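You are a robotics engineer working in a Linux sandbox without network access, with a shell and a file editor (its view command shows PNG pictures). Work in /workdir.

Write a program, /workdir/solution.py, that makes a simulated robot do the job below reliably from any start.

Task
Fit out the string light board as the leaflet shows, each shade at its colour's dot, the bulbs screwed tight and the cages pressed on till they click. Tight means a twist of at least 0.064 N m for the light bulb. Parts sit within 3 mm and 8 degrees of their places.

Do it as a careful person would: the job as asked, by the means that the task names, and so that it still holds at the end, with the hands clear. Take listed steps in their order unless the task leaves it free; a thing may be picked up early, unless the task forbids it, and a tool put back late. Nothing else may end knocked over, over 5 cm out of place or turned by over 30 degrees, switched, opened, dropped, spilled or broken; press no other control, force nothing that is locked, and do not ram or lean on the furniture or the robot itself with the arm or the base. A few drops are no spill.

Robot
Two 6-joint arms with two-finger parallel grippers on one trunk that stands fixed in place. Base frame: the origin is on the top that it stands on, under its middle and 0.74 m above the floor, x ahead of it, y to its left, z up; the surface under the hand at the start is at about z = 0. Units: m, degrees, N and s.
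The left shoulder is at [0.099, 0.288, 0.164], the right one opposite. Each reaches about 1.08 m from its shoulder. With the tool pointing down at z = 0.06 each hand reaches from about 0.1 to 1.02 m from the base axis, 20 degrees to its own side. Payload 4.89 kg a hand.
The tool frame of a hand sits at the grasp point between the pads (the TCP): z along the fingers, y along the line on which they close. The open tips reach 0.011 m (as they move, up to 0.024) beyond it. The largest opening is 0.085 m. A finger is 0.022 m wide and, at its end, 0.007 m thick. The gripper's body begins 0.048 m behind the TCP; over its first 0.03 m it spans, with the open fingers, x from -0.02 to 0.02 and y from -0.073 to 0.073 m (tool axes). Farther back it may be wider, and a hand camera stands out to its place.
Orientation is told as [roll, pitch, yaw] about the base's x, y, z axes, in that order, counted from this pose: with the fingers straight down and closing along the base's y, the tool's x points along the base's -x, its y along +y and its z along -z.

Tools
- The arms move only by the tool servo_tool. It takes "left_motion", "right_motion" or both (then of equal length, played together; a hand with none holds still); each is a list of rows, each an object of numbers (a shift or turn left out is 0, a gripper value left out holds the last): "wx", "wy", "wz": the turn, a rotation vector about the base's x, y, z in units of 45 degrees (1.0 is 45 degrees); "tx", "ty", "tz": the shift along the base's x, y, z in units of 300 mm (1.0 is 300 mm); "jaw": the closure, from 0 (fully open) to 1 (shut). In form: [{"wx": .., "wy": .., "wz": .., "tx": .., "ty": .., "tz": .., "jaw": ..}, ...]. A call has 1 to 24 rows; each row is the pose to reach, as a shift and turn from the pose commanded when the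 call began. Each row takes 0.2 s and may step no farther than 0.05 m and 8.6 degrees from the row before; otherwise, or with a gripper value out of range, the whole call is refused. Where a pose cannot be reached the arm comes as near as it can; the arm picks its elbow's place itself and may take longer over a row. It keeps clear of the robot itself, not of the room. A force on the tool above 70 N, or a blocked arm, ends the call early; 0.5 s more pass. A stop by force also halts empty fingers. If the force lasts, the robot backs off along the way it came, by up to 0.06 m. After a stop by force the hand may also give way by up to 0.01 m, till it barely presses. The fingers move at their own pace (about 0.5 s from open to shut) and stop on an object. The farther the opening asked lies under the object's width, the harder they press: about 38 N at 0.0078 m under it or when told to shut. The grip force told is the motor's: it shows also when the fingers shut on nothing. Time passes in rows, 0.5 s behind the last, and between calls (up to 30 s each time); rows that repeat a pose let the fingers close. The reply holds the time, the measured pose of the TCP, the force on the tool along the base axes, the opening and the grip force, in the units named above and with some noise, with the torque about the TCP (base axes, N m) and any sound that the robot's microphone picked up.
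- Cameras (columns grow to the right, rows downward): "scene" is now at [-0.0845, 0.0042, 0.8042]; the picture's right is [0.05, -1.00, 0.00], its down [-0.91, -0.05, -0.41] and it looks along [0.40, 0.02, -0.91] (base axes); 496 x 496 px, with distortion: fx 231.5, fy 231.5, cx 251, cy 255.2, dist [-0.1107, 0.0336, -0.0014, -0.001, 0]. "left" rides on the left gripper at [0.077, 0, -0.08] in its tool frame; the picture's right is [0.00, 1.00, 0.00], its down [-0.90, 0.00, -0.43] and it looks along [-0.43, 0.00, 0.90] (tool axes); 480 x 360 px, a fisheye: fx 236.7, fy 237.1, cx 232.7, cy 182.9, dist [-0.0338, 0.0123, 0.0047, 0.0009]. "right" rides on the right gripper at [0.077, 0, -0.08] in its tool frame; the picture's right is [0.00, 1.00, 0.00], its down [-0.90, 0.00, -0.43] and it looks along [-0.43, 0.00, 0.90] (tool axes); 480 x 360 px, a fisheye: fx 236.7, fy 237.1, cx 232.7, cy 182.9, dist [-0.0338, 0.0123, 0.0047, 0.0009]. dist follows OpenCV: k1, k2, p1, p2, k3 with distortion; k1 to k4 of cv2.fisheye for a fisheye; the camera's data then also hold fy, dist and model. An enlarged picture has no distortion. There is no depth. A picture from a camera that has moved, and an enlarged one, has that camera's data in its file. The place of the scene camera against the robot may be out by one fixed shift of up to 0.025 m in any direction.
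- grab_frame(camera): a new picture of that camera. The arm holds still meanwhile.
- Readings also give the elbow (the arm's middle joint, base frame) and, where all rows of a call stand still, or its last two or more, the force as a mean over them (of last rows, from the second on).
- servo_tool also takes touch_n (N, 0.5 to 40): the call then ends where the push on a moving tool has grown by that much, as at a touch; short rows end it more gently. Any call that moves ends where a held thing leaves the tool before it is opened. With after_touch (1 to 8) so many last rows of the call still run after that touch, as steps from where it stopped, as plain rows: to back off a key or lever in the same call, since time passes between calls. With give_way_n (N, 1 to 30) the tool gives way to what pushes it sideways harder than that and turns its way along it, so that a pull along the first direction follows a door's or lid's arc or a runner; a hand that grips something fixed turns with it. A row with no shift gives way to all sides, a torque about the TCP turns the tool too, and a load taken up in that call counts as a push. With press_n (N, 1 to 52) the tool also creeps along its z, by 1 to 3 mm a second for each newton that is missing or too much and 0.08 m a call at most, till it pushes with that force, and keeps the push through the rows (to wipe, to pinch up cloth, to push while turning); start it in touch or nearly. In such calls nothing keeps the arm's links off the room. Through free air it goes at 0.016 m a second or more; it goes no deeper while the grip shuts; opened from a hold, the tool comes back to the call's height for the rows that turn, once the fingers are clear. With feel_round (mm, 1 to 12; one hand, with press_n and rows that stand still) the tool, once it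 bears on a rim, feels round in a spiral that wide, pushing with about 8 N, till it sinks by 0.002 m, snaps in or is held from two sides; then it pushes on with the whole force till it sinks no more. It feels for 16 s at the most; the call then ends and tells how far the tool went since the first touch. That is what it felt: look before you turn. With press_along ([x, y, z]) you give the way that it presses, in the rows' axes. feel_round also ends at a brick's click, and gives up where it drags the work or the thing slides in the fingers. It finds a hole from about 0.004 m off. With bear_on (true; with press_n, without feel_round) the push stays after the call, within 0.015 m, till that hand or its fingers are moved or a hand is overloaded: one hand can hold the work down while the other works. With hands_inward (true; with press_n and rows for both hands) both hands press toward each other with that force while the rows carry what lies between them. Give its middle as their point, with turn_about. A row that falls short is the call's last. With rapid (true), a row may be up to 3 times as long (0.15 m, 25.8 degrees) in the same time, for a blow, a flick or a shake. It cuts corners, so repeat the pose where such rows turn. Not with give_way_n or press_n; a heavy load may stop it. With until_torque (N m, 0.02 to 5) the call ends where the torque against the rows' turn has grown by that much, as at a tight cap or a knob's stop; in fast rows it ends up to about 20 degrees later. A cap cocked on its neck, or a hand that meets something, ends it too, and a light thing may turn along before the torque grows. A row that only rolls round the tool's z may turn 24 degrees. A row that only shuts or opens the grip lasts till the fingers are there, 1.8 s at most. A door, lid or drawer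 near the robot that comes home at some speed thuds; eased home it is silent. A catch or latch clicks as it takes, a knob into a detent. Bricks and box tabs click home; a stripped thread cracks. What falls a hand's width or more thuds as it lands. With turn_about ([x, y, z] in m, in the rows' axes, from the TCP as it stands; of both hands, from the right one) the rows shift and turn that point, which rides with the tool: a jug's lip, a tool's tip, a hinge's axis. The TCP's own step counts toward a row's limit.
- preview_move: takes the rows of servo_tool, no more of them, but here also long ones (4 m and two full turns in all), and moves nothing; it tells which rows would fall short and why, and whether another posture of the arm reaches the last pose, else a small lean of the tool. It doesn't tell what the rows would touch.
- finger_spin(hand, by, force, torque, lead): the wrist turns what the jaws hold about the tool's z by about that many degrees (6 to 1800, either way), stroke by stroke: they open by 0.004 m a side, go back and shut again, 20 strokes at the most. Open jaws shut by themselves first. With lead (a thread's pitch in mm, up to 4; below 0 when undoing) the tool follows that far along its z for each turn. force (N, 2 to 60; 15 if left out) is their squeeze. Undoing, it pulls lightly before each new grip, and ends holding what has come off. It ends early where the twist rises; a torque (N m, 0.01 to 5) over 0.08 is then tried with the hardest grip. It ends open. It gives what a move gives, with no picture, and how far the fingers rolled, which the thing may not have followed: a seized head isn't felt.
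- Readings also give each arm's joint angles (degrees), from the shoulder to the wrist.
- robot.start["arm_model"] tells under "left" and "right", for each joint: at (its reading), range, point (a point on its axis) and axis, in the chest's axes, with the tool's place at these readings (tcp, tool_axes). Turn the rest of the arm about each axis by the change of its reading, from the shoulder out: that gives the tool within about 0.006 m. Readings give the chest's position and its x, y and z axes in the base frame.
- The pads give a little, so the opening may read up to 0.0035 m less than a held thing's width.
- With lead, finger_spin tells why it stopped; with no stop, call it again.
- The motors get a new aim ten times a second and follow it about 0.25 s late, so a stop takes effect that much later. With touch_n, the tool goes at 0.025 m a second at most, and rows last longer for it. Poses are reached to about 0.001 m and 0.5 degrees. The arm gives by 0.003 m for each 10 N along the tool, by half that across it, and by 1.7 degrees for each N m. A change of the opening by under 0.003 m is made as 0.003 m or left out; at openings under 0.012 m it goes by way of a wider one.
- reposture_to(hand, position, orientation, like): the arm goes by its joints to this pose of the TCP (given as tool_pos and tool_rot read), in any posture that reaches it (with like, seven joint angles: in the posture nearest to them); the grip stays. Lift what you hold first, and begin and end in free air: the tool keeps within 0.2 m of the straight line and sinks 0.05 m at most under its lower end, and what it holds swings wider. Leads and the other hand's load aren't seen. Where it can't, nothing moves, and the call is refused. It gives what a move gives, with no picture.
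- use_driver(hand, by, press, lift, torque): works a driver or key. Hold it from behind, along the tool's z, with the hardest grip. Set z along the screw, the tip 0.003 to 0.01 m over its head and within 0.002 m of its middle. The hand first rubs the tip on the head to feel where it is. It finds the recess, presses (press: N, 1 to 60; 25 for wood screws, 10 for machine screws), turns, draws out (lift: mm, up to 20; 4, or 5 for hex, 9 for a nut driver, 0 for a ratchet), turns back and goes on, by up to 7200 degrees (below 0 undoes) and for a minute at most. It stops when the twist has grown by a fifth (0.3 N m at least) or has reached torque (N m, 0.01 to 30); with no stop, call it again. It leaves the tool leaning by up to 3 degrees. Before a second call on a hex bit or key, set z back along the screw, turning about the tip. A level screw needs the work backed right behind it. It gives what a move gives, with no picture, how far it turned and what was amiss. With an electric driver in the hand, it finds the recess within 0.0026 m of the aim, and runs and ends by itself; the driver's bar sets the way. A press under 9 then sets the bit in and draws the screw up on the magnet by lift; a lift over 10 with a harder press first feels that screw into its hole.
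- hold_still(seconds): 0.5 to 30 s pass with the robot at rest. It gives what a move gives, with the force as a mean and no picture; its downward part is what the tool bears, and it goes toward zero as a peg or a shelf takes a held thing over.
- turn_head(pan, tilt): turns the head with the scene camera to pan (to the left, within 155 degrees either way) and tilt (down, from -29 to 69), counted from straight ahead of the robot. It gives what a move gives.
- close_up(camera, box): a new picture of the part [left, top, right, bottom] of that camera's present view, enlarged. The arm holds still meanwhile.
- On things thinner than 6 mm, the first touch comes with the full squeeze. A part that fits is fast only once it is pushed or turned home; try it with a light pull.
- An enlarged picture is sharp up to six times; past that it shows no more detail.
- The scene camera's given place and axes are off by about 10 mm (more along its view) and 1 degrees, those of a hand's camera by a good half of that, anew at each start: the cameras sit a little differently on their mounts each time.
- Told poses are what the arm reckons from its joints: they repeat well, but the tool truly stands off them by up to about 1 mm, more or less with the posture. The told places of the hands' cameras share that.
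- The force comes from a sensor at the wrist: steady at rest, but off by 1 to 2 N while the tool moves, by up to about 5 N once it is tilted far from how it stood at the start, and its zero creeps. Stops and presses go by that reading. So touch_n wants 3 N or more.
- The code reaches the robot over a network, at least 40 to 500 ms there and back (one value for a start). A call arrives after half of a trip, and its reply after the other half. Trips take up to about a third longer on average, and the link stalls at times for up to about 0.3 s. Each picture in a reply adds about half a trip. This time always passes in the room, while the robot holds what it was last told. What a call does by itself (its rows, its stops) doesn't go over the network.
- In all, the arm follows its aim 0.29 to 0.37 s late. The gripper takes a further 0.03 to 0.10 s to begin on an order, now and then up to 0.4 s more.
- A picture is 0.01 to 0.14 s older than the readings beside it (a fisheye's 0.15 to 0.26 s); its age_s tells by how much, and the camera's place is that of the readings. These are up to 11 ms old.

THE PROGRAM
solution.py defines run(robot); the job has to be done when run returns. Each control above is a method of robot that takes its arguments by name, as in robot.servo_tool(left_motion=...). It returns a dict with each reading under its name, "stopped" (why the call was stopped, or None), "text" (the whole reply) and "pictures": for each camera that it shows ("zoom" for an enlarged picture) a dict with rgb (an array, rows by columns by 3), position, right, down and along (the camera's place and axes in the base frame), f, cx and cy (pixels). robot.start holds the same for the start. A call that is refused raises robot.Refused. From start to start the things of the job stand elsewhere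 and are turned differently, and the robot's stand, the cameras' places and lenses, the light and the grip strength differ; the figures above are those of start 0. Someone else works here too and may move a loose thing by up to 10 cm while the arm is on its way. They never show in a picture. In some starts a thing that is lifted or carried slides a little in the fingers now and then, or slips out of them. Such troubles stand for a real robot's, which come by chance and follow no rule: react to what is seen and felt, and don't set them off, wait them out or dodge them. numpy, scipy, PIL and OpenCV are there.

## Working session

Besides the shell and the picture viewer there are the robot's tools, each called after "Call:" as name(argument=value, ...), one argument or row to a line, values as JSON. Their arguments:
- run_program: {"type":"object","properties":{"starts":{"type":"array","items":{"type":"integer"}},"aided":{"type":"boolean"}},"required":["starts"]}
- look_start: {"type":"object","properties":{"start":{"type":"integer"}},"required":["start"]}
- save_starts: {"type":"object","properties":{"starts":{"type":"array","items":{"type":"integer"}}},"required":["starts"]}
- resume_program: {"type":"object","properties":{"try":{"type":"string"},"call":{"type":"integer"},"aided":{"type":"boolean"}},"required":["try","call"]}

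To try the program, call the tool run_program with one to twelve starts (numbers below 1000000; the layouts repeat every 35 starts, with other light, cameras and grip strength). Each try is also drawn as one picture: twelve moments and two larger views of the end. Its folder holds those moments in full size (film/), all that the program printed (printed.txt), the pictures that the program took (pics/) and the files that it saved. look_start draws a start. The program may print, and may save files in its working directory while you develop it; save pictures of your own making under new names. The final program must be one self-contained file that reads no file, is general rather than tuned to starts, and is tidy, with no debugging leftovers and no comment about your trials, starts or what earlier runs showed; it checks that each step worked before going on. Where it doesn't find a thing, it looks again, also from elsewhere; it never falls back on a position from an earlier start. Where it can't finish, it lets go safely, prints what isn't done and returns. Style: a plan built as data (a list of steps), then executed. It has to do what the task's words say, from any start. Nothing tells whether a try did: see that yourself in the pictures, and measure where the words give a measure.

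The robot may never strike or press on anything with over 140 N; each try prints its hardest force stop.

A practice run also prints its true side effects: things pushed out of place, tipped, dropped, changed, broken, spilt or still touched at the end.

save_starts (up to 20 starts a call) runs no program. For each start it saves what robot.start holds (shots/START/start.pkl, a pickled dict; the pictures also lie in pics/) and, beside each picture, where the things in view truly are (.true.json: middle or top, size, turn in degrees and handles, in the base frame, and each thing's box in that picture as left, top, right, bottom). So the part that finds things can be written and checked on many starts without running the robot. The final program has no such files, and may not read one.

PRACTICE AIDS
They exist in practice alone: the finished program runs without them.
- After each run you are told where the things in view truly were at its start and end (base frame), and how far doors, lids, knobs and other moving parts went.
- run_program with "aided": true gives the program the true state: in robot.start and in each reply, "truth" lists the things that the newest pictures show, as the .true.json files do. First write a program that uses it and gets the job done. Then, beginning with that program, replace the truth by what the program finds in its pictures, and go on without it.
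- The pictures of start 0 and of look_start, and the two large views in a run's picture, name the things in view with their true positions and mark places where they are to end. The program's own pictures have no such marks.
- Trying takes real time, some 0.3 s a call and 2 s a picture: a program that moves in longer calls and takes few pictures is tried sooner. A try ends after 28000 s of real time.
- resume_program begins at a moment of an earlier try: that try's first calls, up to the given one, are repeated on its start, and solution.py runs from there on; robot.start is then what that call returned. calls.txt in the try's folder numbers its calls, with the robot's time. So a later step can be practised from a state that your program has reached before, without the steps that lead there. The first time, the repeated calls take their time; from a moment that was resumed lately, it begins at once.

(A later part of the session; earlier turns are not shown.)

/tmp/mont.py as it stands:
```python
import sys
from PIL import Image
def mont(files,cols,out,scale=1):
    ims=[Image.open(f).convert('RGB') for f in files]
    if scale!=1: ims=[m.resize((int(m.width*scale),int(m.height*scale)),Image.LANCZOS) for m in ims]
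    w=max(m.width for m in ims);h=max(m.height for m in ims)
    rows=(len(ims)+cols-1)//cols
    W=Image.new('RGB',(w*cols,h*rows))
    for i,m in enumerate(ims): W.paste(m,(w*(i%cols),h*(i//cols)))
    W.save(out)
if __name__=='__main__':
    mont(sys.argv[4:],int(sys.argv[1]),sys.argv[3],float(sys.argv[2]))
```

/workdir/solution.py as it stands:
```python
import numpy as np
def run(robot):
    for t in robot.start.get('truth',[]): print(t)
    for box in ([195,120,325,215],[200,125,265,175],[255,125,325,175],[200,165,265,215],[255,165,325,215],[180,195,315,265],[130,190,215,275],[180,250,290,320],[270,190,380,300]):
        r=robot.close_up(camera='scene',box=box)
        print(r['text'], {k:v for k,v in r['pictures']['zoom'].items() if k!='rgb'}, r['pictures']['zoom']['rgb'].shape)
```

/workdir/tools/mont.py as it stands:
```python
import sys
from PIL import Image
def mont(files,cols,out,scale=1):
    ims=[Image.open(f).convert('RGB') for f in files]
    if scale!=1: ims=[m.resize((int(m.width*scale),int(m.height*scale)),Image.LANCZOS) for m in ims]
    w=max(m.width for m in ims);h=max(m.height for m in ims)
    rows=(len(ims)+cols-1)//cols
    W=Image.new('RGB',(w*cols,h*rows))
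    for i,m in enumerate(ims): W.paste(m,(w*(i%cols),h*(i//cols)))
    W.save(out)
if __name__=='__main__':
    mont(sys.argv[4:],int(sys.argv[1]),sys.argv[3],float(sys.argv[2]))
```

```bash
cd /workdir; cat > tools/base0.py <<'E'
import numpy as np, time, pickle
from scipy.spatial.transform import Rotation as Rot
R0=np.diag([-1.,1,-1])
def rpy2R(rpy): return Rot.from_euler('xyz',rpy,degrees=True).as_matrix()@R0
class B:
    def __init__(s,robot):
        s.r=robot; s.last=robot.start; s.cmd={h:(np.array(robot.start[h+'_tool_pos']),rpy2R(robot.start[h+'_tool_rot'])) for h in('left','right')}
        s.log=[]
    def note(s,r,tag):
        s.last=r
        s.log.append((tag,{k:v for k,v in r.items()}))
        return r
    def move(s,h,p=None,rpy=None,jaw=None,step=0.045,astep=8,hold=0,R=None,**kw):
        p0,Ra=s.cmd[h]
        p=p0 if p is None else np.array(p,float)
        Rb=R if R is not None else (Ra if rpy is None else rpy2R(rpy))
        rv=Rot.from_matrix(Rb@Ra.T).as_rotvec()
        n=max(1,int(np.ceil(max(np.linalg.norm(p-p0)/step,np.degrees(np.linalg.norm(rv))/astep))))
        fr=[(i+1)/n for i in range(n)]+[1]*hold
        f0=0
        while fr:
            ch,fr=fr[:24],fr[24:]
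            rows=[]
            for f in ch:
                d=(p-p0)*(f-f0)/0.3; w=np.degrees(rv)*(f-f0)/45
                row=dict(tx=d[0],ty=d[1],tz=d[2],wx=w[0],wy=w[1],wz=w[2])
                if jaw is not None: row['jaw']=jaw
                rows.append({k:float(v) for k,v in row.items()})
            f0=ch[-1]
            t=time.time()
            r=s.note(s.r.servo_tool(**{h+'_motion':rows},**kw),'move')
            print('move',h,np.round(p,4),'->',r[h+'_tool_pos'],r[h+'_tool_rot'],'F',r[h+'_wrist_force'],'T',r[h+'_wrist_torque'],'w',r[h+'_grip_width'],r[h+'_gripper_force'],'stop',r['stopped'],list(r.get('pictures',{})),'t',r['t'])
            if r['stopped']:
                print(r['text'])
                s.cmd[h]=(np.array(r[h+'_tool_pos']),rpy2R(r[h+'_tool_rot'])); return r
        s.cmd[h]=(p,Rb)
        return r
    def grab(s,c): return s.note(s.r.grab_frame(camera=c),'grab')
    def zoom(s,c,box): return s.note(s.r.close_up(camera=c,box=box),'zoom')
    def save(s): pickle.dump(s.log,open('log.pkl','wb'))
E
cat tools/base0.py > solution.py; cat >> solution.py <<'E'
def run(robot):
    b=B(robot)
    print([k for k in dir(robot) if not k.startswith('_')])
    r=b.move('right',[0.4,-0.1,0.3]); print(r['text']); print(r.keys())
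    r=b.move('right',[0.33,-0.02,0.16]); 
    r=b.grab('right'); print(r['text'], r.keys(), {k:v for k,v in r['pictures']['right'].items() if k!='rgb'})
    r=b.zoom('right',[120,0,360,180]); print(r['text'],{k:v for k,v in r['pictures']['zoom'].items() if k!='rgb'},r['pictures']['zoom']['rgb'].shape)
    r=b.zoom('right',[0,0,480,360]); print(r['text'],{k:v for k,v in r['pictures']['zoom'].items() if k!='rgb'},r['pictures']['zoom']['rgb'].shape)
    r=b.zoom('right',[120,180,360,360])
    r=robot.preview_move(right_motion=[dict(tx=-1,ty=-1.0)]); print(r)
    r=robot.preview_move(right_motion=[dict(wz=2),dict(wz=4)]); print(r)
    r=b.move('right',[0.33,-0.02,0.16],[0,-40,0]); 
    r=b.grab('right')
    r=b.grab('scene')
    b.save()
E
```

```text
(no output)
```

Call:
run_program(
  starts=[0],
  aided=true,
)

```text
start 0: the program ran to its end; ended at 6 s after 11 calls; force stops 0; side effects: none; picture: runs/004_start0/film.png
truly, at the start (base frame, m): light board middle [0.338, 0.057, 0.031], turned -91.0 degrees; sealing ring middle [0.199, 0.174, 0.004], turned -112.0 degrees; red shade middle [0.198, -0.208, 0.009], turned -7.0 degrees; sealing ring middle [0.103, 0.125, 0.004], turned 17.0 degrees; yellow shade middle [0.142, 0.256, 0.009], turned 106.0 degrees; sealing ring middle [0.233, 0.102, 0.004], turned -74.0 degrees; green shade middle [0.203, 0.369, 0.009], turned 36.0 degrees; sealing ring middle [0.103, 0.061, 0.004], turned -142.0 degrees; blue shade middle [0.218, -0.053, 0.009], turned 46.0 degrees; sealing ring middle [0.14, -0.003, 0.004], turned -78.0 degrees; pink shade middle [0.292, 0.47, 0.009], turned -51.0 degrees; light bulb middle [0.441, 0.149, 0.044], turned -92.0 degrees; bulb cage middle [0.315, 0.335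, 0.038], turned -90.0 degrees; light bulb middle [0.439, 0.091, 0.044], turned -92.0 degrees; bulb cage middle [0.457, 0.383, 0.025], turned 37.0 degrees; light bulb middle [0.437, 0.033, 0.044], turned -92.0 degrees
truly, at the end (base frame, m): light board middle [0.338, 0.057, 0.031], turned -91.0 degrees; sealing ring middle [0.199, 0.174, 0.004], turned -112.0 degrees; sealing ring middle [0.103, 0.125, 0.004], turned 17.0 degrees; yellow shade middle [0.142, 0.256, 0.009], turned 106.0 degrees; sealing ring middle [0.233, 0.102, 0.004], turned -74.0 degrees; green shade middle [0.203, 0.369, 0.009], turned 36.0 degrees; sealing ring middle [0.103, 0.061, 0.004], turned -142.0 degrees; blue shade middle [0.218, -0.053, 0.009], turned 46.0 degrees; sealing ring middle [0.14, -0.003, 0.004], turned -78.0 degrees; pink shade middle [0.292, 0.47, 0.009], turned -51.0 degrees; light bulb middle [0.441, 0.149, 0.044], turned -92.0 degrees; bulb cage middle [0.315, 0.335, 0.038], turned -90.0 degrees; light bulb middle [0.439, 0.091, 0.044], turned -92.0 degrees; bulb cage middle [0.457, 0.383, 0.025], turned 37.0 degrees; light bulb middle [0.437, 0.033, 0.044], turned -92.0 degrees; bulb cage middle [0.463, 0.275, 0.025], turned -12.0 degrees
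every row is in reach', 'every row is in reach': '', 'truth': [{'name': 'light board', 'centre': [0.338, 0.057, 0.031], 'size': [0.46, 0.08, 0.061], 'yaw': -91.0, 'tilt': 0, 'foot_top_z': [0.0, 0.061]}, {'name': 'sealing ring', 'centre': [0.199, 0.174, 0.004], 'size': [0.036, 0.036, 0.008], 'yaw': -112.0, 'tilt': 0, 'foot_top_z': [0.0, 0.008]}, {'name': 'red shade', 'centre': [0.198, -0.208, 0.009], 'size': [0.058, 0.058, 0.017], 'yaw': -7.0, 'tilt': 0, 'foot_top_z': [0.0, 0.017]}, {'name': 'sealing ring', 'centre': [0.103, 0.125, 0.004], 'size': [0.036, 0.036, 0.008], 'yaw': 17.0, 'tilt': 0, 'foot_top_z': [0.0, 0.008]}, {'name': 'yellow shade', 'centre': [0.142, 0.256, 0.009], 'size': [0.058, 0.058, 0.017], 'yaw': 106.0, 'tilt': 0, 'foot_top_z': [0.0, 0.017]}, {'name': 'sealing ring', 'centre': [0.233, 0.102, 0.004], 'size': [0.036, 0.036, 0.008], 'yaw': -74.0, 'tilt': 0, 'foot_top_z': [0.0, 0.008]}, {'name': 'green shade', 'centre': [0.203, 0.369, 0.009], 'size': [0.058, 0.058, 0.017], 'yaw': 36.0, 'tilt': 0, 'foot_top_z': [0.0, 0.017]}, {'name': 'sealing ring', 'centre': [0.103, 0.061, 0.004], 'size': [0.036, 0.036, 0.008], 'yaw': -142.0, 'tilt': 0, 'foot_top_z': [0.0, 0.008]}, {'name': 'blue shade', 'centre': [0.218, -0.053, 0.009], 'size': [0.058, 0.058, 0.017], 'yaw': 46.0, 'tilt': 0, 'foot_top_z': [0.0, 0.017]}, {'name': 'sealing ring', 'centre': [0.14, -0.003, 0.004], 'size': [0.036, 0.036, 0.008], 'yaw': -78.0, 'tilt': 0, 'foot_top_z': [0.0, 0.008]}, {'name': 'pink shade', 'centre': [0.292, 0.47, 0.009], 'size': [0.058, 0.058, 0.017], 'yaw': -51.0, 'tilt': 0, 'foot_top_z': [0.0, 0.017]}, {'name': 'light bulb', 'centre': [0.441, 0.149, 0.044], 'size': [0.037, 0.037, 0.074], 'yaw': -92.0, 'tilt': 0, 'foot_top_z': [0.007, 0.081]}, {'name': 'bulb cage', 'centre': [0.315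, 0.335, 0.038], 'size': [0.051, 0.051, 0.076], 'yaw': -90.0, 'tilt': 0, 'foot_top_z': [0.0, 0.076]}, {'name': 'light bulb', 'centre': [0.439, 0.091, 0.044], 'size': [0.037, 0.037, 0.074], 'yaw': -92.0, 'tilt': 0, 'foot_top_z': [0.007, 0.081]}, {'name': 'bulb cage', 'centre': [0.457, 0.383, 0.025], 'size': [0.051, 0.051, 0.076], 'yaw': 37.0, 'tilt': 90, 'foot_top_z': [0.0, 0.051]}, {'name': 'light bulb', 'centre': [0.437, 0.033, 0.044], 'size': [0.037, 0.037, 0.074], 'yaw': -92.0, 'tilt': 0, 'foot_top_z': [0.007, 0.081]}], 'pictures': {}}
move right [ 0.33 -0.02  0.16] -> [0.33, -0.0194, 0.1601] [-0.3, -40.0, 0.2] F [0.3, 0.3, 0.7] T [-0.05, 0.11, -0.08] w 0.0851 0.1 stop None [] t 5.9
```

```bash
cd /workdir; d=$(ls -d runs/*|tail -1); cat $d/printed.txt | cut -c1-1500; ls $d $d/pics
```

```text
['Refused', 'start']
move right [ 0.4 -0.1  0.3] -> [0.3999, -0.1003, 0.3001] [0.1, -0.3, -0.1] F [-0.4, 0.7, 0.2] T [-0.06, -0.02, -0.02] w 0.0851 0.2 stop None [] t 1.5
t: 1.5
left_tool_pos: [0.529, 0.4179, 0.2534]
left_tool_rot: [0.1, 0.1, -0.1]
left_wrist_force: [-0.1, -0.1, 0.1]
left_wrist_torque: [0.01, -0.02, 0.0]
left_grip_width: 0.0851
left_gripper_force: 0.0
left_joint angles: [-16.3, -4.2, 0.0, 107.8, 103.5, 90.1, -16.4]
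left_elbow: [0.032, 0.4051, 0.5882]
right_tool_pos: [0.3999, -0.1003, 0.3001]
right_tool_rot: [0.1, -0.3, -0.1]
right_wrist_force: [-0.4, 0.7, 0.2]
right_wrist_torque: [-0.06, -0.02, -0.02]
right_grip_width: 0.0851
right_gripper_force: 0.2
right_joint angles: [26.6, -5.8, 0.0, 102.4, 96.8, 90.1, 26.7]
right_elbow: [0.0181, -0.4331, 0.587]
right joints allow a turn about the tool's z of: [140.0, -200.0]
chest position: [-0.0, -0.0002, 0.164]
chest axes: [[1.0, -0.0001, 0.0], [0.0001, 1.0, 0.0], [0.0, 0.0, 1.0]]
head pan, tilt: [3.2, 66.1]
dict_keys(['stopped', 'text', 't', 'left_tool_pos', 'left_tool_rot', 'left_wrist_force', 'left_wrist_torque', 'left_grip_width', 'left_gripper_force', 'left_joint angles', 'left_elbow', 'right_tool_pos', 'right_tool_rot', 'right_wrist_force', 'right_wrist_torque', 'right_grip_width', 'right_gripper_force', 'right_joint angles', 'right_elbow', "right joints allow a turn about the tool's z of", 'chest position', 'chest axes', 'head pan, tilt', 'truth', 'pictures'])
move right [ 0.33 -0.02  0.16] -> [0.3296, -0.0194, 0.1598] [-0.1, -0.1, -0.1] F [-0.4, 0.3, 0.4] T [-0.02, -0.04, 0.0] w 0.0851 0.1 stop None [] t 3.0
taken dict_keys(['stopped', 'text', 'taken', 'truth', 'pictures']) {'position': array([ 0.2513, -0.0194,  0.2401]), 'right': array([ 0.0015,  1.    , -0.0025]), 'down': array([ 9.019e-01, -3.000e-04,  4.320e-01]), 'along': array([ 0.432 , -0.0028, -0.9019]), 'f': 236.7, 'cx': 232.7, 'cy': 182.9, 'fy': 237.1, 'dist': array([-0.0338,  0.0123,  0.0047,  0.0009]), 'model': 'fisheye', 'age_s': 0.184}
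1.35 times; it has an f, cx and cy of its own {'position': array([ 0.2515, -0.0196,  0.2402]), 'right': array([ 1.4e-03,  1.0e+00, -8.0e-04]), 'down': array([ 9.019e-01, -9.000e-04,  4.319e-01]), 'along': array([ 0.4319, -0.0013, -0.9019]), 'f': 319.4, 'cx': 221.0, 'cy': 427.4, 'age_s': 0.186} (480, 480, 3)
0.47 times; it has an f, cx and cy of its own {'position': array([ 0.2516, -0.0195,  0.2403]), 'right': array([ 1.7e-03,  1.0e+00, -6.0e-04]), 'down': array([ 0.9018, -0.0012,  0.4321]), 'along': array([ 0.4321, -0.0013, -0.9018]), 'f': 111.9, 'cx': 239.8, 'cy': 239.8, 'age_s': 0.175} (480, 480, 3)
{'stopped': None, 'text': "right hand would fall short: row 1 (row 1: the arm would meet the robot's body; short by 0.1 m and 0.0 degrees; no clear posture reaches the last pose from here)", 'right hand would fall short': "row 1 (row 1: the arm would meet the robot's body; short by 0.1 m and 0.0 degrees; no clear posture reaches the last pose from here)", 'truth': [{'name': 'light board', 'centre': [0.338, 0.057, 0.031], 'size': [0.46, 0.08, 0.061], 'yaw': -91.0, 'tilt': 0, 'foot_top_z': [0.0, 0.061]}, {'name': 'sealing ring', 'centre': [0.199, 0.174, 0.004], 'size': [0.036, 0.036, 0.008], 'yaw': -112.0, 'tilt': 0, 'foot_top_z': [0.0, 0.008]}, {'name': 'red shade', 'centre': [0.198, -0.208, 0.009], 'size': [0.058, 0.058, 0.017], 'yaw': -7.0, 'tilt': 0, 'foot_top_z': [0.0, 0.017]}, {'name': 'sealing ring', 'centre': [0.103, 0.125, 0.004], 'size': [0.036, 0.036, 0.008], 'yaw': 17.0, 'tilt': 0, 'foot_top_z': [0.0, 0.008]}, {'name': 'yellow shade', 'centre': [0.142, 0.256, 0.009], 'size': [0.058, 0.058, 0.017], 'yaw': 106.0, 'tilt': 0, 'foot_top_z': [0.0, 0.017]}, {'name': 'sealing ring', 'centre': [0.233, 0.102, 0.004], 'size': [0.036, 0.036, 0.008], 'yaw': -74.0, 'tilt': 0, 'foot_top_z':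 [0.0, 0.008]}, {'name': 'green shade', 'centre': [0.203, 0.369, 0.009], 'size': [0.058, 0.058, 0.017], 'yaw': 36.0, 'tilt': 0, 'foot_top_z': [0.0, 0.017]}, {'name': 'sealing ring', 'centre': [0.103, 0.061, 0.004], 'size': [0.036, 0.036, 0.008], 'yaw': -142.0, 'tilt': 0, 'foot_top_z': [0.0, 0.00
{'stopped': None, 'text': 'every row is in reach', 'every row is in reach': '', 'truth': [{'name': 'light board', 'centre': [0.338, 0.057, 0.031], 'size': [0.46, 0.08, 0.061], 'yaw': -91.0, 'tilt': 0, 'foot_top_z': [0.0, 0.061]}, {'name': 'sealing ring', 'centre': [0.199, 0.174, 0.004], 'size': [0.036, 0.036, 0.008], 'yaw': -112.0, 'tilt': 0, 'foot_top_z': [0.0, 0.008]}, {'name': 'red shade', 'centre': [0.198, -0.208, 0.009], 'size': [0.058, 0.058, 0.017], 'yaw': -7.0, 'tilt': 0, 'foot_top_z': [0.0, 0.017]}, {'name': 'sealing ring', 'centre': [0.103, 0.125, 0.004], 'size': [0.036, 0.036, 0.008], 'yaw': 17.0, 'tilt': 0, 'foot_top_z': [0.0, 0.008]}, {'name': 'yellow shade', 'centre': [0.142, 0.256, 0.009], 'size': [0.058, 0.058, 0.017], 'yaw': 106.0, 'tilt': 0, 'foot_top_z': [0.0, 0.017]}, {'name': 'sealing ring', 'centre': [0.233, 0.102, 0.004], 'size': [0.036, 0.036, 0.008], 'yaw': -74.0, 'tilt': 0, 'foot_top_z': [0.0, 0.008]}, {'name': 'green shade', 'centre': [0.203, 0.369, 0.009], 'size': [0.058, 0.058, 0.017], 'yaw': 36.0, 'tilt': 0, 'foot_top_z': [0.0, 0.017]}, {'name': 'sealing ring', 'centre': [0.103, 0.061, 0.004], 'size': [0.036, 0.036, 0.008], 'yaw': -142.0, 'tilt': 0, 'foot_top_z': [0.0, 0.008]}, {'name': 'blue shade', 'centre': [0.218, -0.053, 0.009], 'size': [0.058, 0.058, 0.017], 'yaw': 46.0, 'tilt': 0, 'foot_top_z': [0.0, 0.017]}, {'name': 'sealing ring', 'centre': [0.14, -0.003, 0.004], 'size': [0.036, 0.036, 0.008], 'yaw': -78.0, 'tilt': 0, 'foot_top_z': [0.0
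move right [ 0.33 -0.02  0.16] -> [0.33, -0.0194, 0.1601] [-0.3, -40.0, 0.2] F [0.3, 0.3, 0.7] T [-0.05, 0.11, -0.08] w 0.0851 0.1 stop None [] t 5.9
runs/004_start0:
calls.txt
film
film.png
log.pkl
pics
printed.txt
solution.py

runs/004_start0/pics:
000_left.json
000_left.png
000_right.json
000_right.png
000_scene.json
000_scene.png
003_right.json
003_right.png
004_zoom.json
004_zoom.png
005_zoom.json
005_zoom.png
006_zoom.json
006_zoom.png
011_right.json
011_right.png
012_scene.json
012_scene.png
```

```bash
cd /workdir; d=runs/004_start0/pics; python3 tools/mont.py 3 1.3 /tmp/m.png $d/003_right.png $d/004_zoom.png $d/005_zoom.png $d/006_zoom.png $d/011_right.png $d/012_scene.png; cat $d/00[3456]*.json; python3 -c "
import numpy, scipy, cv2, PIL; print(numpy.__version__, scipy.__version__, cv2.__version__, PIL.__version__)"; pip list 2>/dev/null; free -g
```

```text
{"position": [0.2513, -0.0194, 0.2401], "right": [0.0015, 1.0, -0.0025], "down": [0.9019, -0.0003, 0.432], "along": [0.432, -0.0028, -0.9019], "f": 236.7, "cx": 232.7, "cy": 182.9, "fy": 237.1, "dist": [-0.0338, 0.0123, 0.0047, 0.0009], "model": "fisheye", "age_s": 0.184}{"position": [0.2515, -0.0196, 0.2402], "right": [0.0014, 1.0, -0.0008], "down": [0.9019, -0.0009, 0.4319], "along": [0.4319, -0.0013, -0.9019], "f": 319.4, "cx": 221.0, "cy": 427.4, "age_s": 0.186}{"position": [0.2516, -0.0195, 0.2403], "right": [0.0017, 1.0, -0.0006], "down": [0.9018, -0.0012, 0.4321], "along": [0.4321, -0.0013, -0.9018], "f": 111.9, "cx": 239.8, "cy": 239.8, "age_s": 0.175}{"position": [0.2516, -0.0195, 0.2403], "right": [0.0017, 1.0, -0.0006], "down": [0.9018, -0.0012, 0.4322], "along": [0.4322, -0.0013, -0.9018], "f": 326.2, "cx": 221.1, "cy": 62.4, "age_s": 0.174}2.3.5 1.16.1 4.12.0 12.3.0
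               total        used        free      shared  buff/cache   available
Mem:               3           0           3           0           0           3
Swap:              0           0           0
```

View /tmp/m.png

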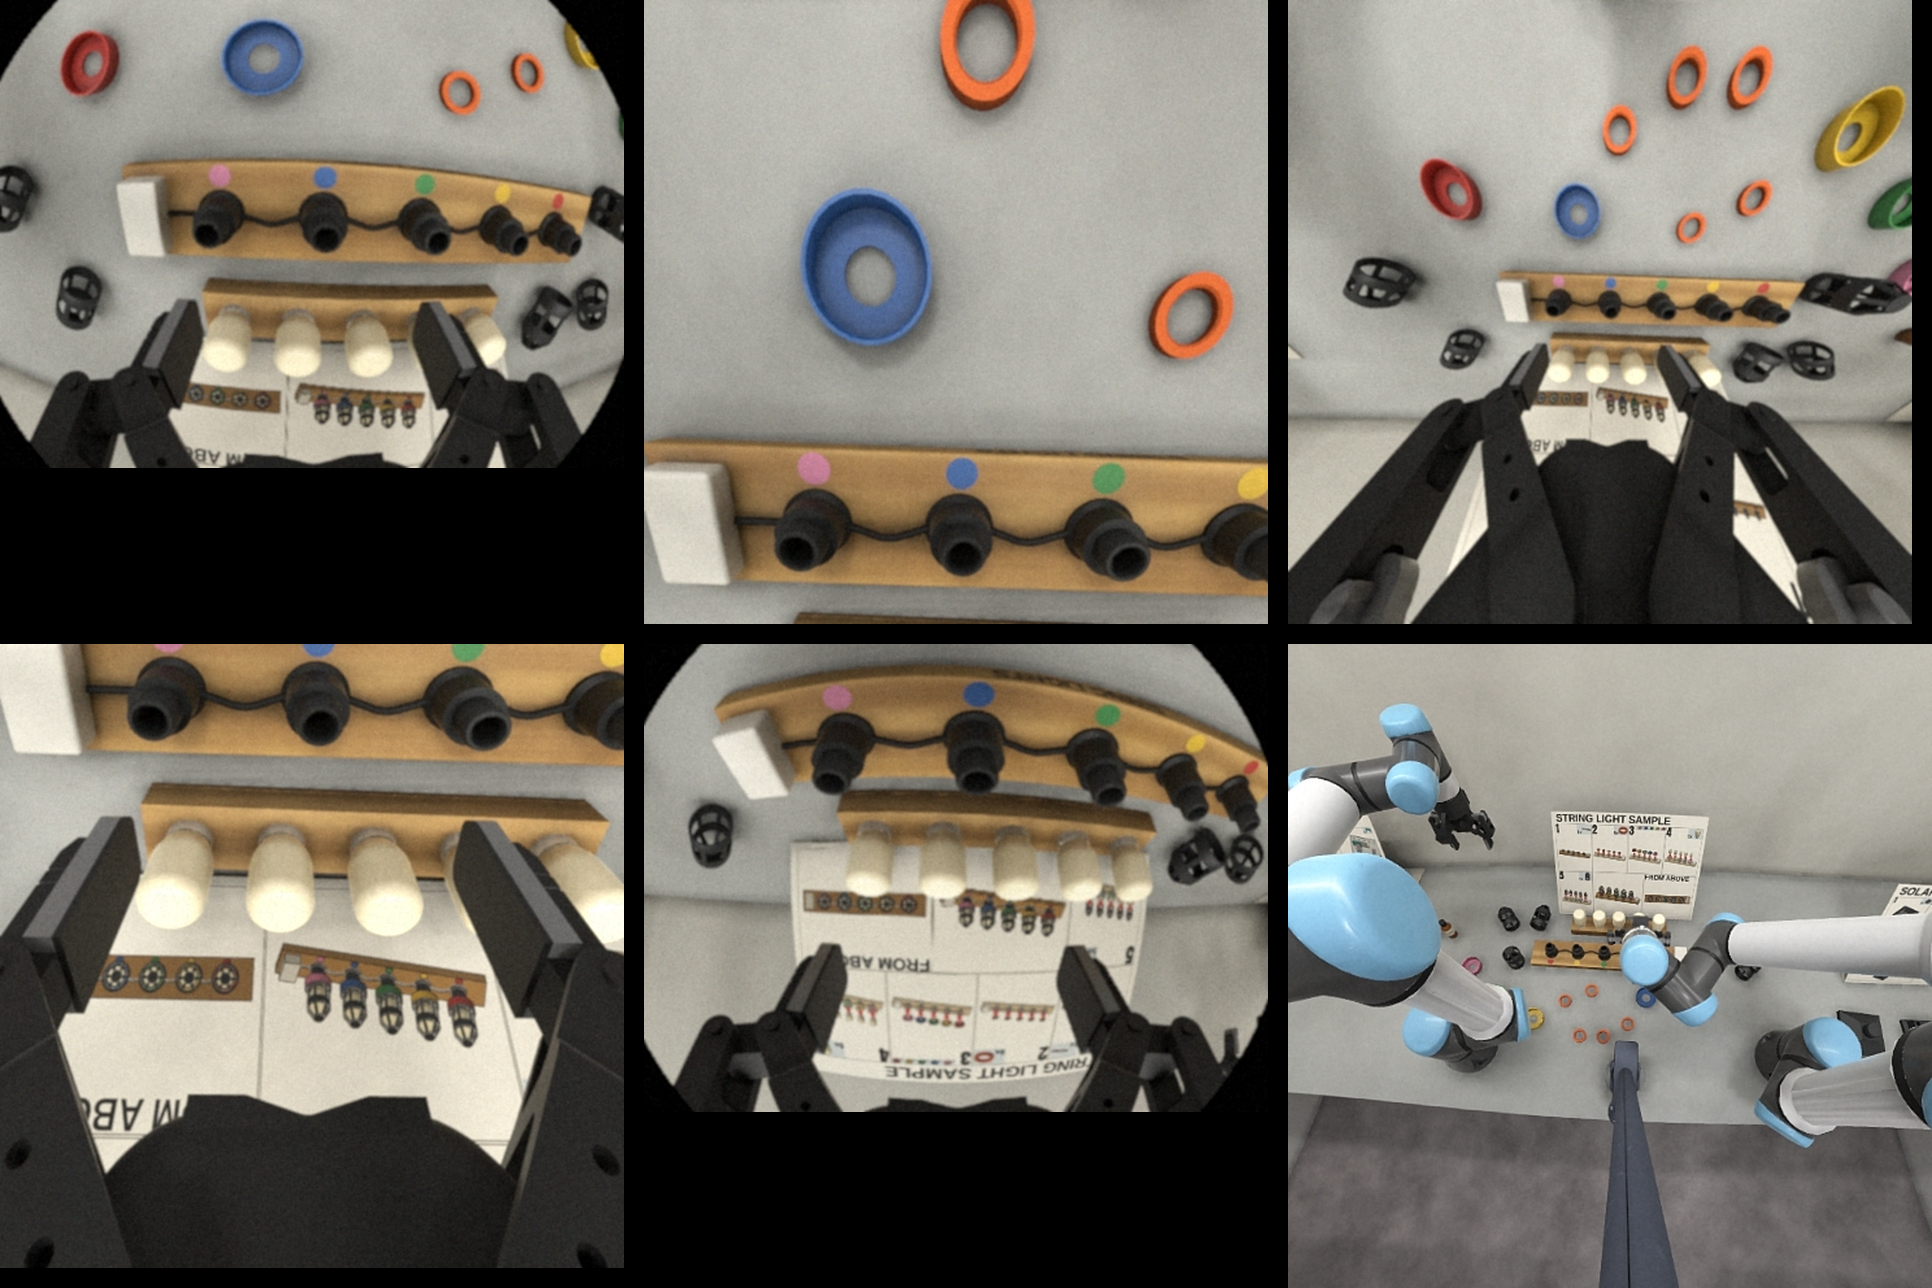

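```bash
cd /workdir; cat >> tools/base0.py <<'E'
    def settle(s): return s.note(s.r.hold_still(seconds=0.5),'hold')
    def zoom_at(s,h,P,size):
        p,R=np.array(s.last[h+'_tool_pos']),rpy2R(s.last[h+'_tool_rot'])
        c=s.r.start['pictures'][h]; Rs=rpy2R(s.r.start[h+'_tool_rot']); ps=np.array(s.r.start[h+'_tool_pos'])
        cp=p+R@Rs.T@(c['position']-ps); A=np.array([c['right'],c['down'],c['along']])@Rs@R.T
        v=A@(np.array(P)-cp); th=np.arctan2(np.hypot(v[0],v[1]),v[2]); k=c['dist']
        td=th*(1+k[0]*th**2+k[1]*th**4+k[2]*th**6+k[3]*th**8); u=np.array([c['cx'],c['cy']])+c['f']*td*v[:2]/max(1e-9,np.hypot(v[0],v[1]))
        w=c['f']*size/np.linalg.norm(v)/2
        box=[int(max(0,u[0]-w)),int(max(0,u[1]-w)),int(min(480,u[0]+w)),int(min(360,u[1]+w))]
        r=s.r.close_up(camera=h,box=box); s.log.append(('zoom',dict(r,tool=(p,R)))); print('zoom',box,r['text'])
        return r
E
cat tools/base0.py > solution.py; cat >> solution.py <<'E'
def run(robot):
    b=B(robot)
    h='right'
    b.move(h,[0.4,-0.1,0.3])
    S=[0.337,0.002,0.04]
    b.move(h,[0.41,0.002,0.14]); b.settle(); b.zoom_at(h,S,0.08); b.zoom_at(h,S,0.2)
    b.move(h,[0.337,0.002,0.10]); b.settle(); b.zoom_at(h,S,0.08); b.grab(h)
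    b.move(h,[0.30,0.002,0.10],[0,-25,0]); b.settle(); b.zoom_at(h,S,0.08); b.zoom_at(h,[0.437,0.033,0.044],0.11)
    b.move(h,[0.28,-0.04,0.05],[0,-35,0]); b.settle(); b.zoom_at(h,S,0.08); 
    b.move(h,[0.218,-0.053,0.06],[0,0,0]); b.settle(); b.zoom_at(h,[0.218,-0.053,0.009],0.08); 
    b.move(h,[0.233,0.102,0.05],[0,0,0]); b.settle(); b.zoom_at(h,[0.233,0.102,0.004],0.06); 
    b.move(h,[0.3,0.1,0.2]); 
    b.move(h,[0.42,-0.24,0.2]); b.settle(); b.grab(h)
    b.move(h,[0.42,-0.24,0.10]); b.settle(); b.zoom_at(h,[0.42,-0.24,0.025],0.14); 
    b.move(h,[0.49,-0.24,0.10]); b.settle(); b.zoom_at(h,[0.42,-0.24,0.025],0.14); 
    print(b.last['truth'])
    b.save()
E
```

```text
(no output)
```

Call:
run_program(
  starts=[0],
  aided=true,
)

```text
start 0: the program ran to its end; ended at 29 s after 32 calls; force stops 0; side effects: none; picture: runs/005_start0/film.png
truly, at the start (base frame, m): light board middle [0.338, 0.057, 0.031], turned -91.0 degrees; sealing ring middle [0.199, 0.174, 0.004], turned -112.0 degrees; red shade middle [0.198, -0.208, 0.009], turned -7.0 degrees; sealing ring middle [0.103, 0.125, 0.004], turned 17.0 degrees; yellow shade middle [0.142, 0.256, 0.009], turned 106.0 degrees; sealing ring middle [0.233, 0.102, 0.004], turned -74.0 degrees; green shade middle [0.203, 0.369, 0.009], turned 36.0 degrees; sealing ring middle [0.103, 0.061, 0.004], turned -142.0 degrees; blue shade middle [0.218, -0.053, 0.009], turned 46.0 degrees; sealing ring middle [0.14, -0.003, 0.004], turned -78.0 degrees; pink shade middle [0.292, 0.47, 0.009], turned -51.0 degrees; light bulb middle [0.441, 0.149, 0.044], turned -92.0 degrees; bulb cage middle [0.315, 0.335, 0.038], turned -90.0 degrees; light bulb middle [0.439, 0.091, 0.044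], turned -92.0 degrees; bulb cage middle [0.457, 0.383, 0.025], turned 37.0 degrees; light bulb middle [0.437, 0.033, 0.044], turned -92.0 degrees
truly, at the end (base frame, m): light board middle [0.338, 0.057, 0.031], turned -91.0 degrees; sealing ring middle [0.199, 0.174, 0.004], turned -112.0 degrees; red shade middle [0.198, -0.208, 0.009], turned -7.0 degrees; sealing ring middle [0.103, 0.125, 0.004], turned 17.0 degrees; yellow shade middle [0.142, 0.256, 0.009], turned 106.0 degrees; sealing ring middle [0.233, 0.102, 0.004], turned -74.0 degrees; green shade middle [0.203, 0.369, 0.009], turned 36.0 degrees; sealing ring middle [0.103, 0.061, 0.004], turned -142.0 degrees; blue shade middle [0.218, -0.053, 0.009], turned 46.0 degrees; sealing ring middle [0.14, -0.003, 0.004], turned -78.0 degrees; pink shade middle [0.292, 0.47, 0.009], turned -51.0 degrees; light bulb middle [0.441, 0.149, 0.044], turned -92.0 degrees; bulb cage middle [0.315, 0.335, 0.038], turned -90.0 degrees; light bulb middle [0.439, 0.091, 0.044], turned -92.0 degrees; bulb cage middle [0.457, 0.383, 0.025], turned 37.0 degrees; light bulb middle [0.437, 0.033, 0.044], turned -92.0 degrees
ts own
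move right [ 0.49 -0.24  0.1 ] -> [0.4905, -0.2399, 0.0997] [0.1, 0.1, 0.1] F [-0.3, 0.6, 0.1] T [-0.08, -0.04, -0.02] w 0.0851 0.0 stop None [] t 27.9
zoom [126, 0, 339, 196] 1.57 times; it has an f, cx and cy of its own
[{'name': 'light board', 'centre': [0.338, 0.057, 0.031], 'size': [0.46, 0.08, 0.061], 'yaw': -91.0, 'tilt': 0, 'foot_top_z': [0.0, 0.061]}, {'name': 'sealing ring', 'centre': [0.199, 0.174, 0.004], 'size': [0.036, 0.036, 0.008], 'yaw': -112.0, 'tilt': 0, 'foot_top_z': [0.0, 0.008]}, {'name': 'red shade', 'centre': [0.198, -0.208, 0.009], 'size': [0.058, 0.058, 0.017], 'yaw': -7.0, 'tilt': 0, 'foot_top_z': [0.0, 0.017]}, {'name': 'sealing ring', 'centre': [0.103, 0.125, 0.004], 'size': [0.036, 0.036, 0.008], 'yaw': 17.0, 'tilt': 0, 'foot_top_z': [0.0, 0.008]}, {'name': 'yellow shade', 'centre': [0.142, 0.256, 0.009], 'size': [0.058, 0.058, 0.017], 'yaw': 106.0, 'tilt': 0, 'foot_top_z': [0.0, 0.017]}, {'name': 'sealing ring', 'centre': [0.233, 0.102, 0.004], 'size': [0.036, 0.036, 0.008], 'yaw': -74.0, 'tilt': 0, 'foot_top_z': [0.0, 0.008]}, {'name': 'green shade', 'centre': [0.203, 0.369, 0.009], 'size': [0.058, 0.058, 0.017], 'yaw': 36.0, 'tilt': 0, 'foot_top_z': [0.0, 0.017]}, {'name': 'sealing ring', 'centre': [0.103, 0.061, 0.004], 'size': [0.036, 0.036, 0.008], 'yaw': -142.0, 'tilt': 0, 'foot_top_z': [0.0, 0.008]}, {'name': 'blue shade', 'centre': [0.218, -0.053, 0.009], 'size': [0.058, 0.058, 0.017], 'yaw': 46.0, 'tilt': 0, 'foot_top_z': [0.0, 0.017]}, {'name': 'sealing ring', 'centre': [0.14, -0.003, 0.004], 'size': [0.036, 0.036, 0.008], 'yaw': -78.0, 'tilt': 0, 'foot_top_z': [0.0, 0.008]}, {'name': 'pink shade', 'centre': [0.292, 0.47, 0.009], 'size': [0.058, 0.058, 0.017], 'yaw': -51.0, 'tilt': 0, 'foot_top_z': [0.0, 0.017]}, {'name': 'light bulb',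 'centre': [0.441, 0.149, 0.044], 'size': [0.037, 0.037, 0.074], 'yaw': -92.0, 'tilt': 0, 'foot_top_z': [0.007, 0.081]}, {'name': 'bulb cage', 'centre': [0.315, 0.335, 0.038], 'size': [0.051, 0.051, 0.076], 'yaw': -90.0, 'tilt': 0, 'foot_top_z': [0.0, 0.076]}, {'name': 'light bulb', 'centre': [0.439, 0.091, 0.044], 'size': [0.037, 0.037, 0.074], 'yaw': -92.0, 'tilt': 0, 'foot_top_z': [0.007, 0.081]}, {'name': 'bulb cage', 'centre': [0.457, 0.383, 0.025], 'size': [0.051, 0.051, 0.076], 'yaw': 37.0, 'tilt': 90, 'foot_top_z': [0.0, 0.051]}, {'name': 'light bulb', 'centre': [0.437, 0.033, 0.044], 'size': [0.037, 0.037, 0.074], 'yaw': -92.0, 'tilt': 0, 'foot_top_z': [0.007, 0.081]}]
```

```bash
cd /workdir; d=$(ls -d runs/*|tail -1); cat $d/printed.txt | cut -c1-200; ls $d/pics/*png;  python3 tools/mont.py 4 1 /tmp/m.png $(ls $d/pics/*png | tail -n +4)
```

```text
move right [ 0.4 -0.1  0.3] -> [0.3999, -0.1003, 0.3001] [0.1, -0.3, -0.1] F [-0.4, 0.7, 0.2] T [-0.06, -0.02, -0.02] w 0.0851 0.2 stop None [] t 1.5
move right [0.41  0.002 0.14 ] -> [0.4101, 0.0026, 0.1399] [-0.1, 0.0, 0.0] F [-1.0, -0.2, 0.5] T [0.04, -0.12, 0.0] w 0.0851 0.1 stop None [] t 3.2
zoom [179, 31, 284, 136] 3.53 times; it has an f, cx and cy of its own
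zoom [101, 0, 363, 214] 1.20 times; it has an f, cx and cy of its own
move right [0.337 0.002 0.1  ] -> [0.3369, 0.0019, 0.1001] [0.1, -0.2, -0.1] F [0.1, 0.2, 0.3] T [-0.03, 0.03, 0.02] w 0.0851 0.1 stop None [] t 6.0
zoom [174, 137, 291, 255] 3.87 times; it has an f, cx and cy of its own
move right [0.3   0.002 0.1  ] -> [0.3, 0.0019, 0.0998] [0.0, -24.9, -0.1] F [0.1, 0.3, 0.5] T [-0.05, 0.05, -0.04] w 0.0851 0.1 stop None [] t 9.0
zoom [178, 146, 287, 255] 4.16 times; it has an f, cx and cy of its own
zoom [211, 206, 311, 306] 4.00 times; it has an f, cx and cy of its own
move right [ 0.28 -0.04  0.05] -> [0.2805, -0.0394, 0.0501] [0.0, -34.9, 0.0] F [0.1, 1.1, 1.3] T [-0.15, 0.16, -0.15] w 0.0851 0.0 stop None [] t 11.6
zoom [236, 205, 344, 313] 3.44 times; it has an f, cx and cy of its own
move right [ 0.218 -0.053  0.06 ] -> [0.2174, -0.0528, 0.0603] [0.1, -0.1, 0.1] F [0.2, 0.2, 0.2] T [0.01, 0.03, -0.02] w 0.0851 0.1 stop None [] t 14.7
zoom [170, 142, 294, 266] 3.60 times; it has an f, cx and cy of its own
move right [0.233 0.102 0.05 ] -> [0.2329, 0.1029, 0.05] [-0.2, -0.1, 0.1] F [-0.2, 0.2, 0.6] T [-0.01, -0.03, -0.02] w 0.0851 0.1 stop None [] t 17.5
zoom [185, 160, 280, 256] 4.80 times; it has an f, cx and cy of its own
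move right [0.3 0.1 0.2] -> [0.3002, 0.0999, 0.2003] [0.2, -0.1, 0.1] F [0.1, 0.1, -0.4] T [-0.02, 0.01, -0.02] w 0.0851 0.1 stop None [] t 20.3
move right [ 0.42 -0.24  0.2 ] -> [0.4203, -0.2399, 0.1998] [0.4, 0.0, 0.1] F [-0.1, -0.2, 0.6] T [0.03, -0.01, -0.03] w 0.0851 0.1 stop None [] t 22.8
move right [ 0.42 -0.24  0.1 ] -> [0.4197, -0.2397, 0.0998] [0.1, 0.0, 0.1] F [-0.3, 0.2, 1.8] T [-0.01, -0.05, 0.0] w 0.0851 0.0 stop None [] t 25.5
zoom [137, 92, 327, 282] 2.21 times; it has an f, cx and cy of its own
move right [ 0.49 -0.24  0.1 ] -> [0.4905, -0.2399, 0.0997] [0.1, 0.1, 0.1] F [-0.3, 0.6, 0.1] T [-0.08, -0.04, -0.02] w 0.0851 0.0 stop None [] t 27.9
zoom [126, 0, 339, 196] 1.57 times; it has an f, cx and cy of its own
[{'name': 'light board', 'centre': [0.338, 0.057, 0.031], 'size': [0.46, 0.08, 0.061], 'yaw': -91.0, 'tilt': 0, 'foot_top_z': [0.0, 0.061]}, {'name': 'sealing ring', 'centre': [0.199, 0.174, 0.004], '
runs/005_start0/pics/000_left.png
runs/005_start0/pics/000_right.png
runs/005_start0/pics/000_scene.png
runs/005_start0/pics/004_zoom.png
runs/005_start0/pics/005_zoom.png
runs/005_start0/pics/009_zoom.png
runs/005_start0/pics/010_right.png
runs/005_start0/pics/013_zoom.png
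runs/005_start0/pics/014_zoom.png
runs/005_start0/pics/018_zoom.png
runs/005_start0/pics/021_zoom.png
runs/005_start0/pics/025_zoom.png
runs/005_start0/pics/030_right.png
runs/005_start0/pics/033_zoom.png
runs/005_start0/pics/037_zoom.png
```

View /tmp/m.png

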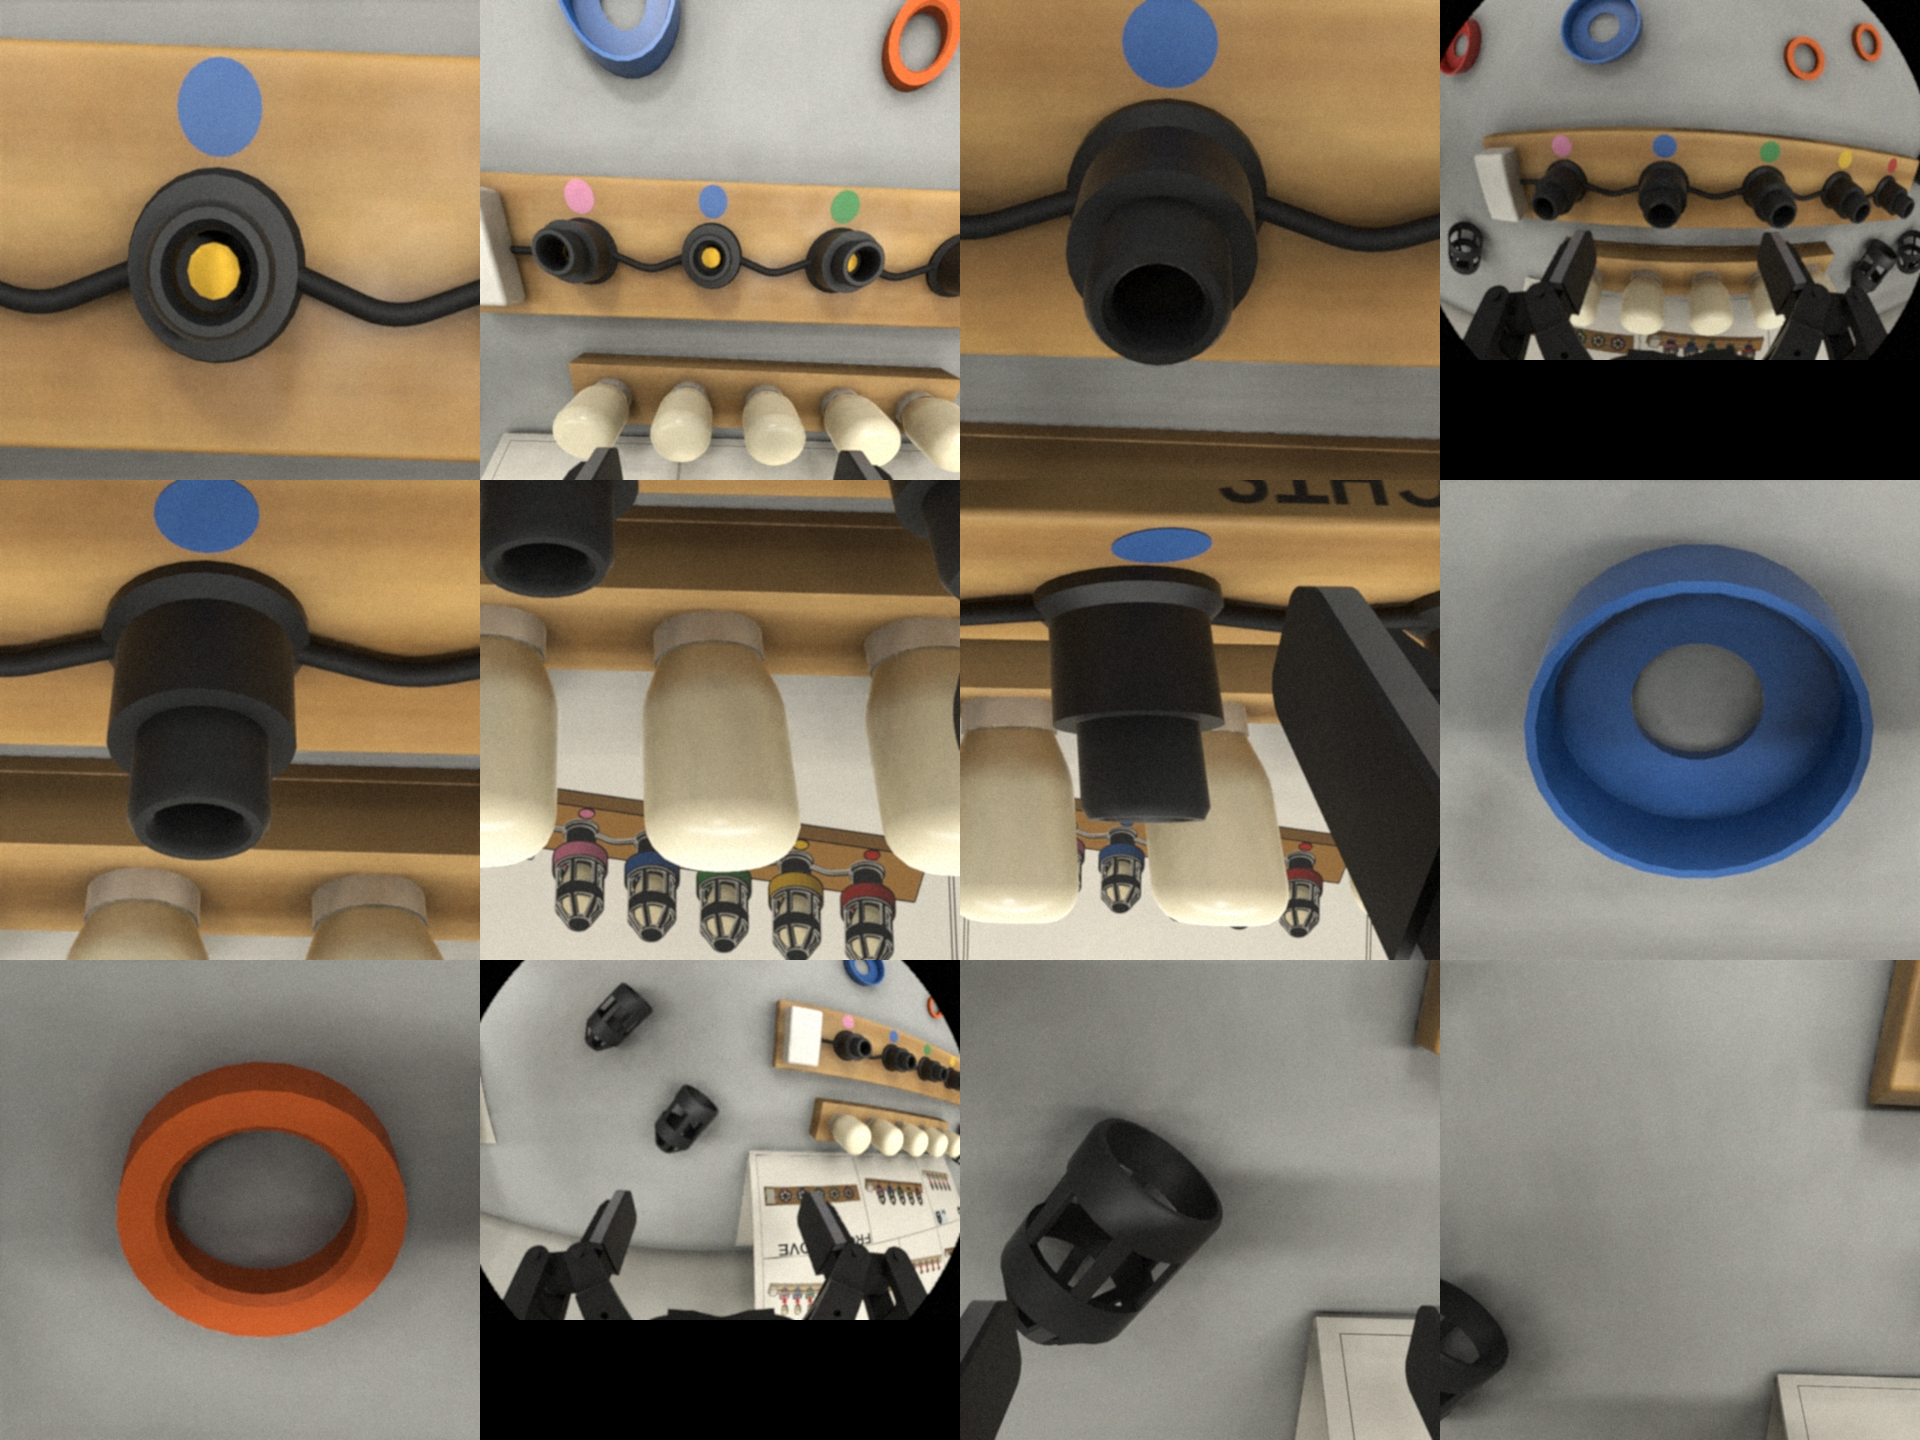

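```bash
cd /workdir; cat tools/base0.py > solution.py; cat >> solution.py <<'E'
def run(robot):
    import builtins
    b=B(robot)
    bd=[t for t in robot.start['truth'] if t['name']=='light board'][0]; bx,by,_=bd['centre']
    for h,s in(('left',1),('right',-1)):
        p=b.cmd[h][0]; b.move(h,[p[0],p[1],0.36]); b.move(h,[0.5,s*0.33,0.36])
    b.grab('scene')
    W=robot.start['pictures']['scene']
    b.zoom('scene',[110,150,270,330]); b.zoom('scene',[230,150,390,330])
    for h,s in(('left',1),('right',-1)):
        c=np.array([bx-0.07,by+0.02,0.15])
        b.move(h,[0.35,s*0.2,0.3])
        for dp,rpy in [((0,0,0),(0,0,0)),((0,0,0),(0,0,60*s)),((0,0,0),(0,0,-60*s)),((0,0,0),(0,0,-120*s)),((0,0,0),(0,0,-180*s)),((0,0,0),(0,0,-60*s)),((0.07,0.1,0),(0,0,0)),((0.07,-0.1,0),(0,0,0)),((0.07,0,0.1),(0,0,0)),((0.03,0,-0.02),(0,-25,0)),((0.07,0,-0.02),(25*s,0,0))]:
            b.move(h,c+dp,rpy); b.settle(); b.grab(h)
        b.move(h,[0.35,s*0.2,0.3],(0,0,0)); b.settle(); b.grab(h)
        b.move(h,[0.5,s*0.33,0.36])
    b.save()
    print('.'*2500)
E
```

```text
(no output)
```

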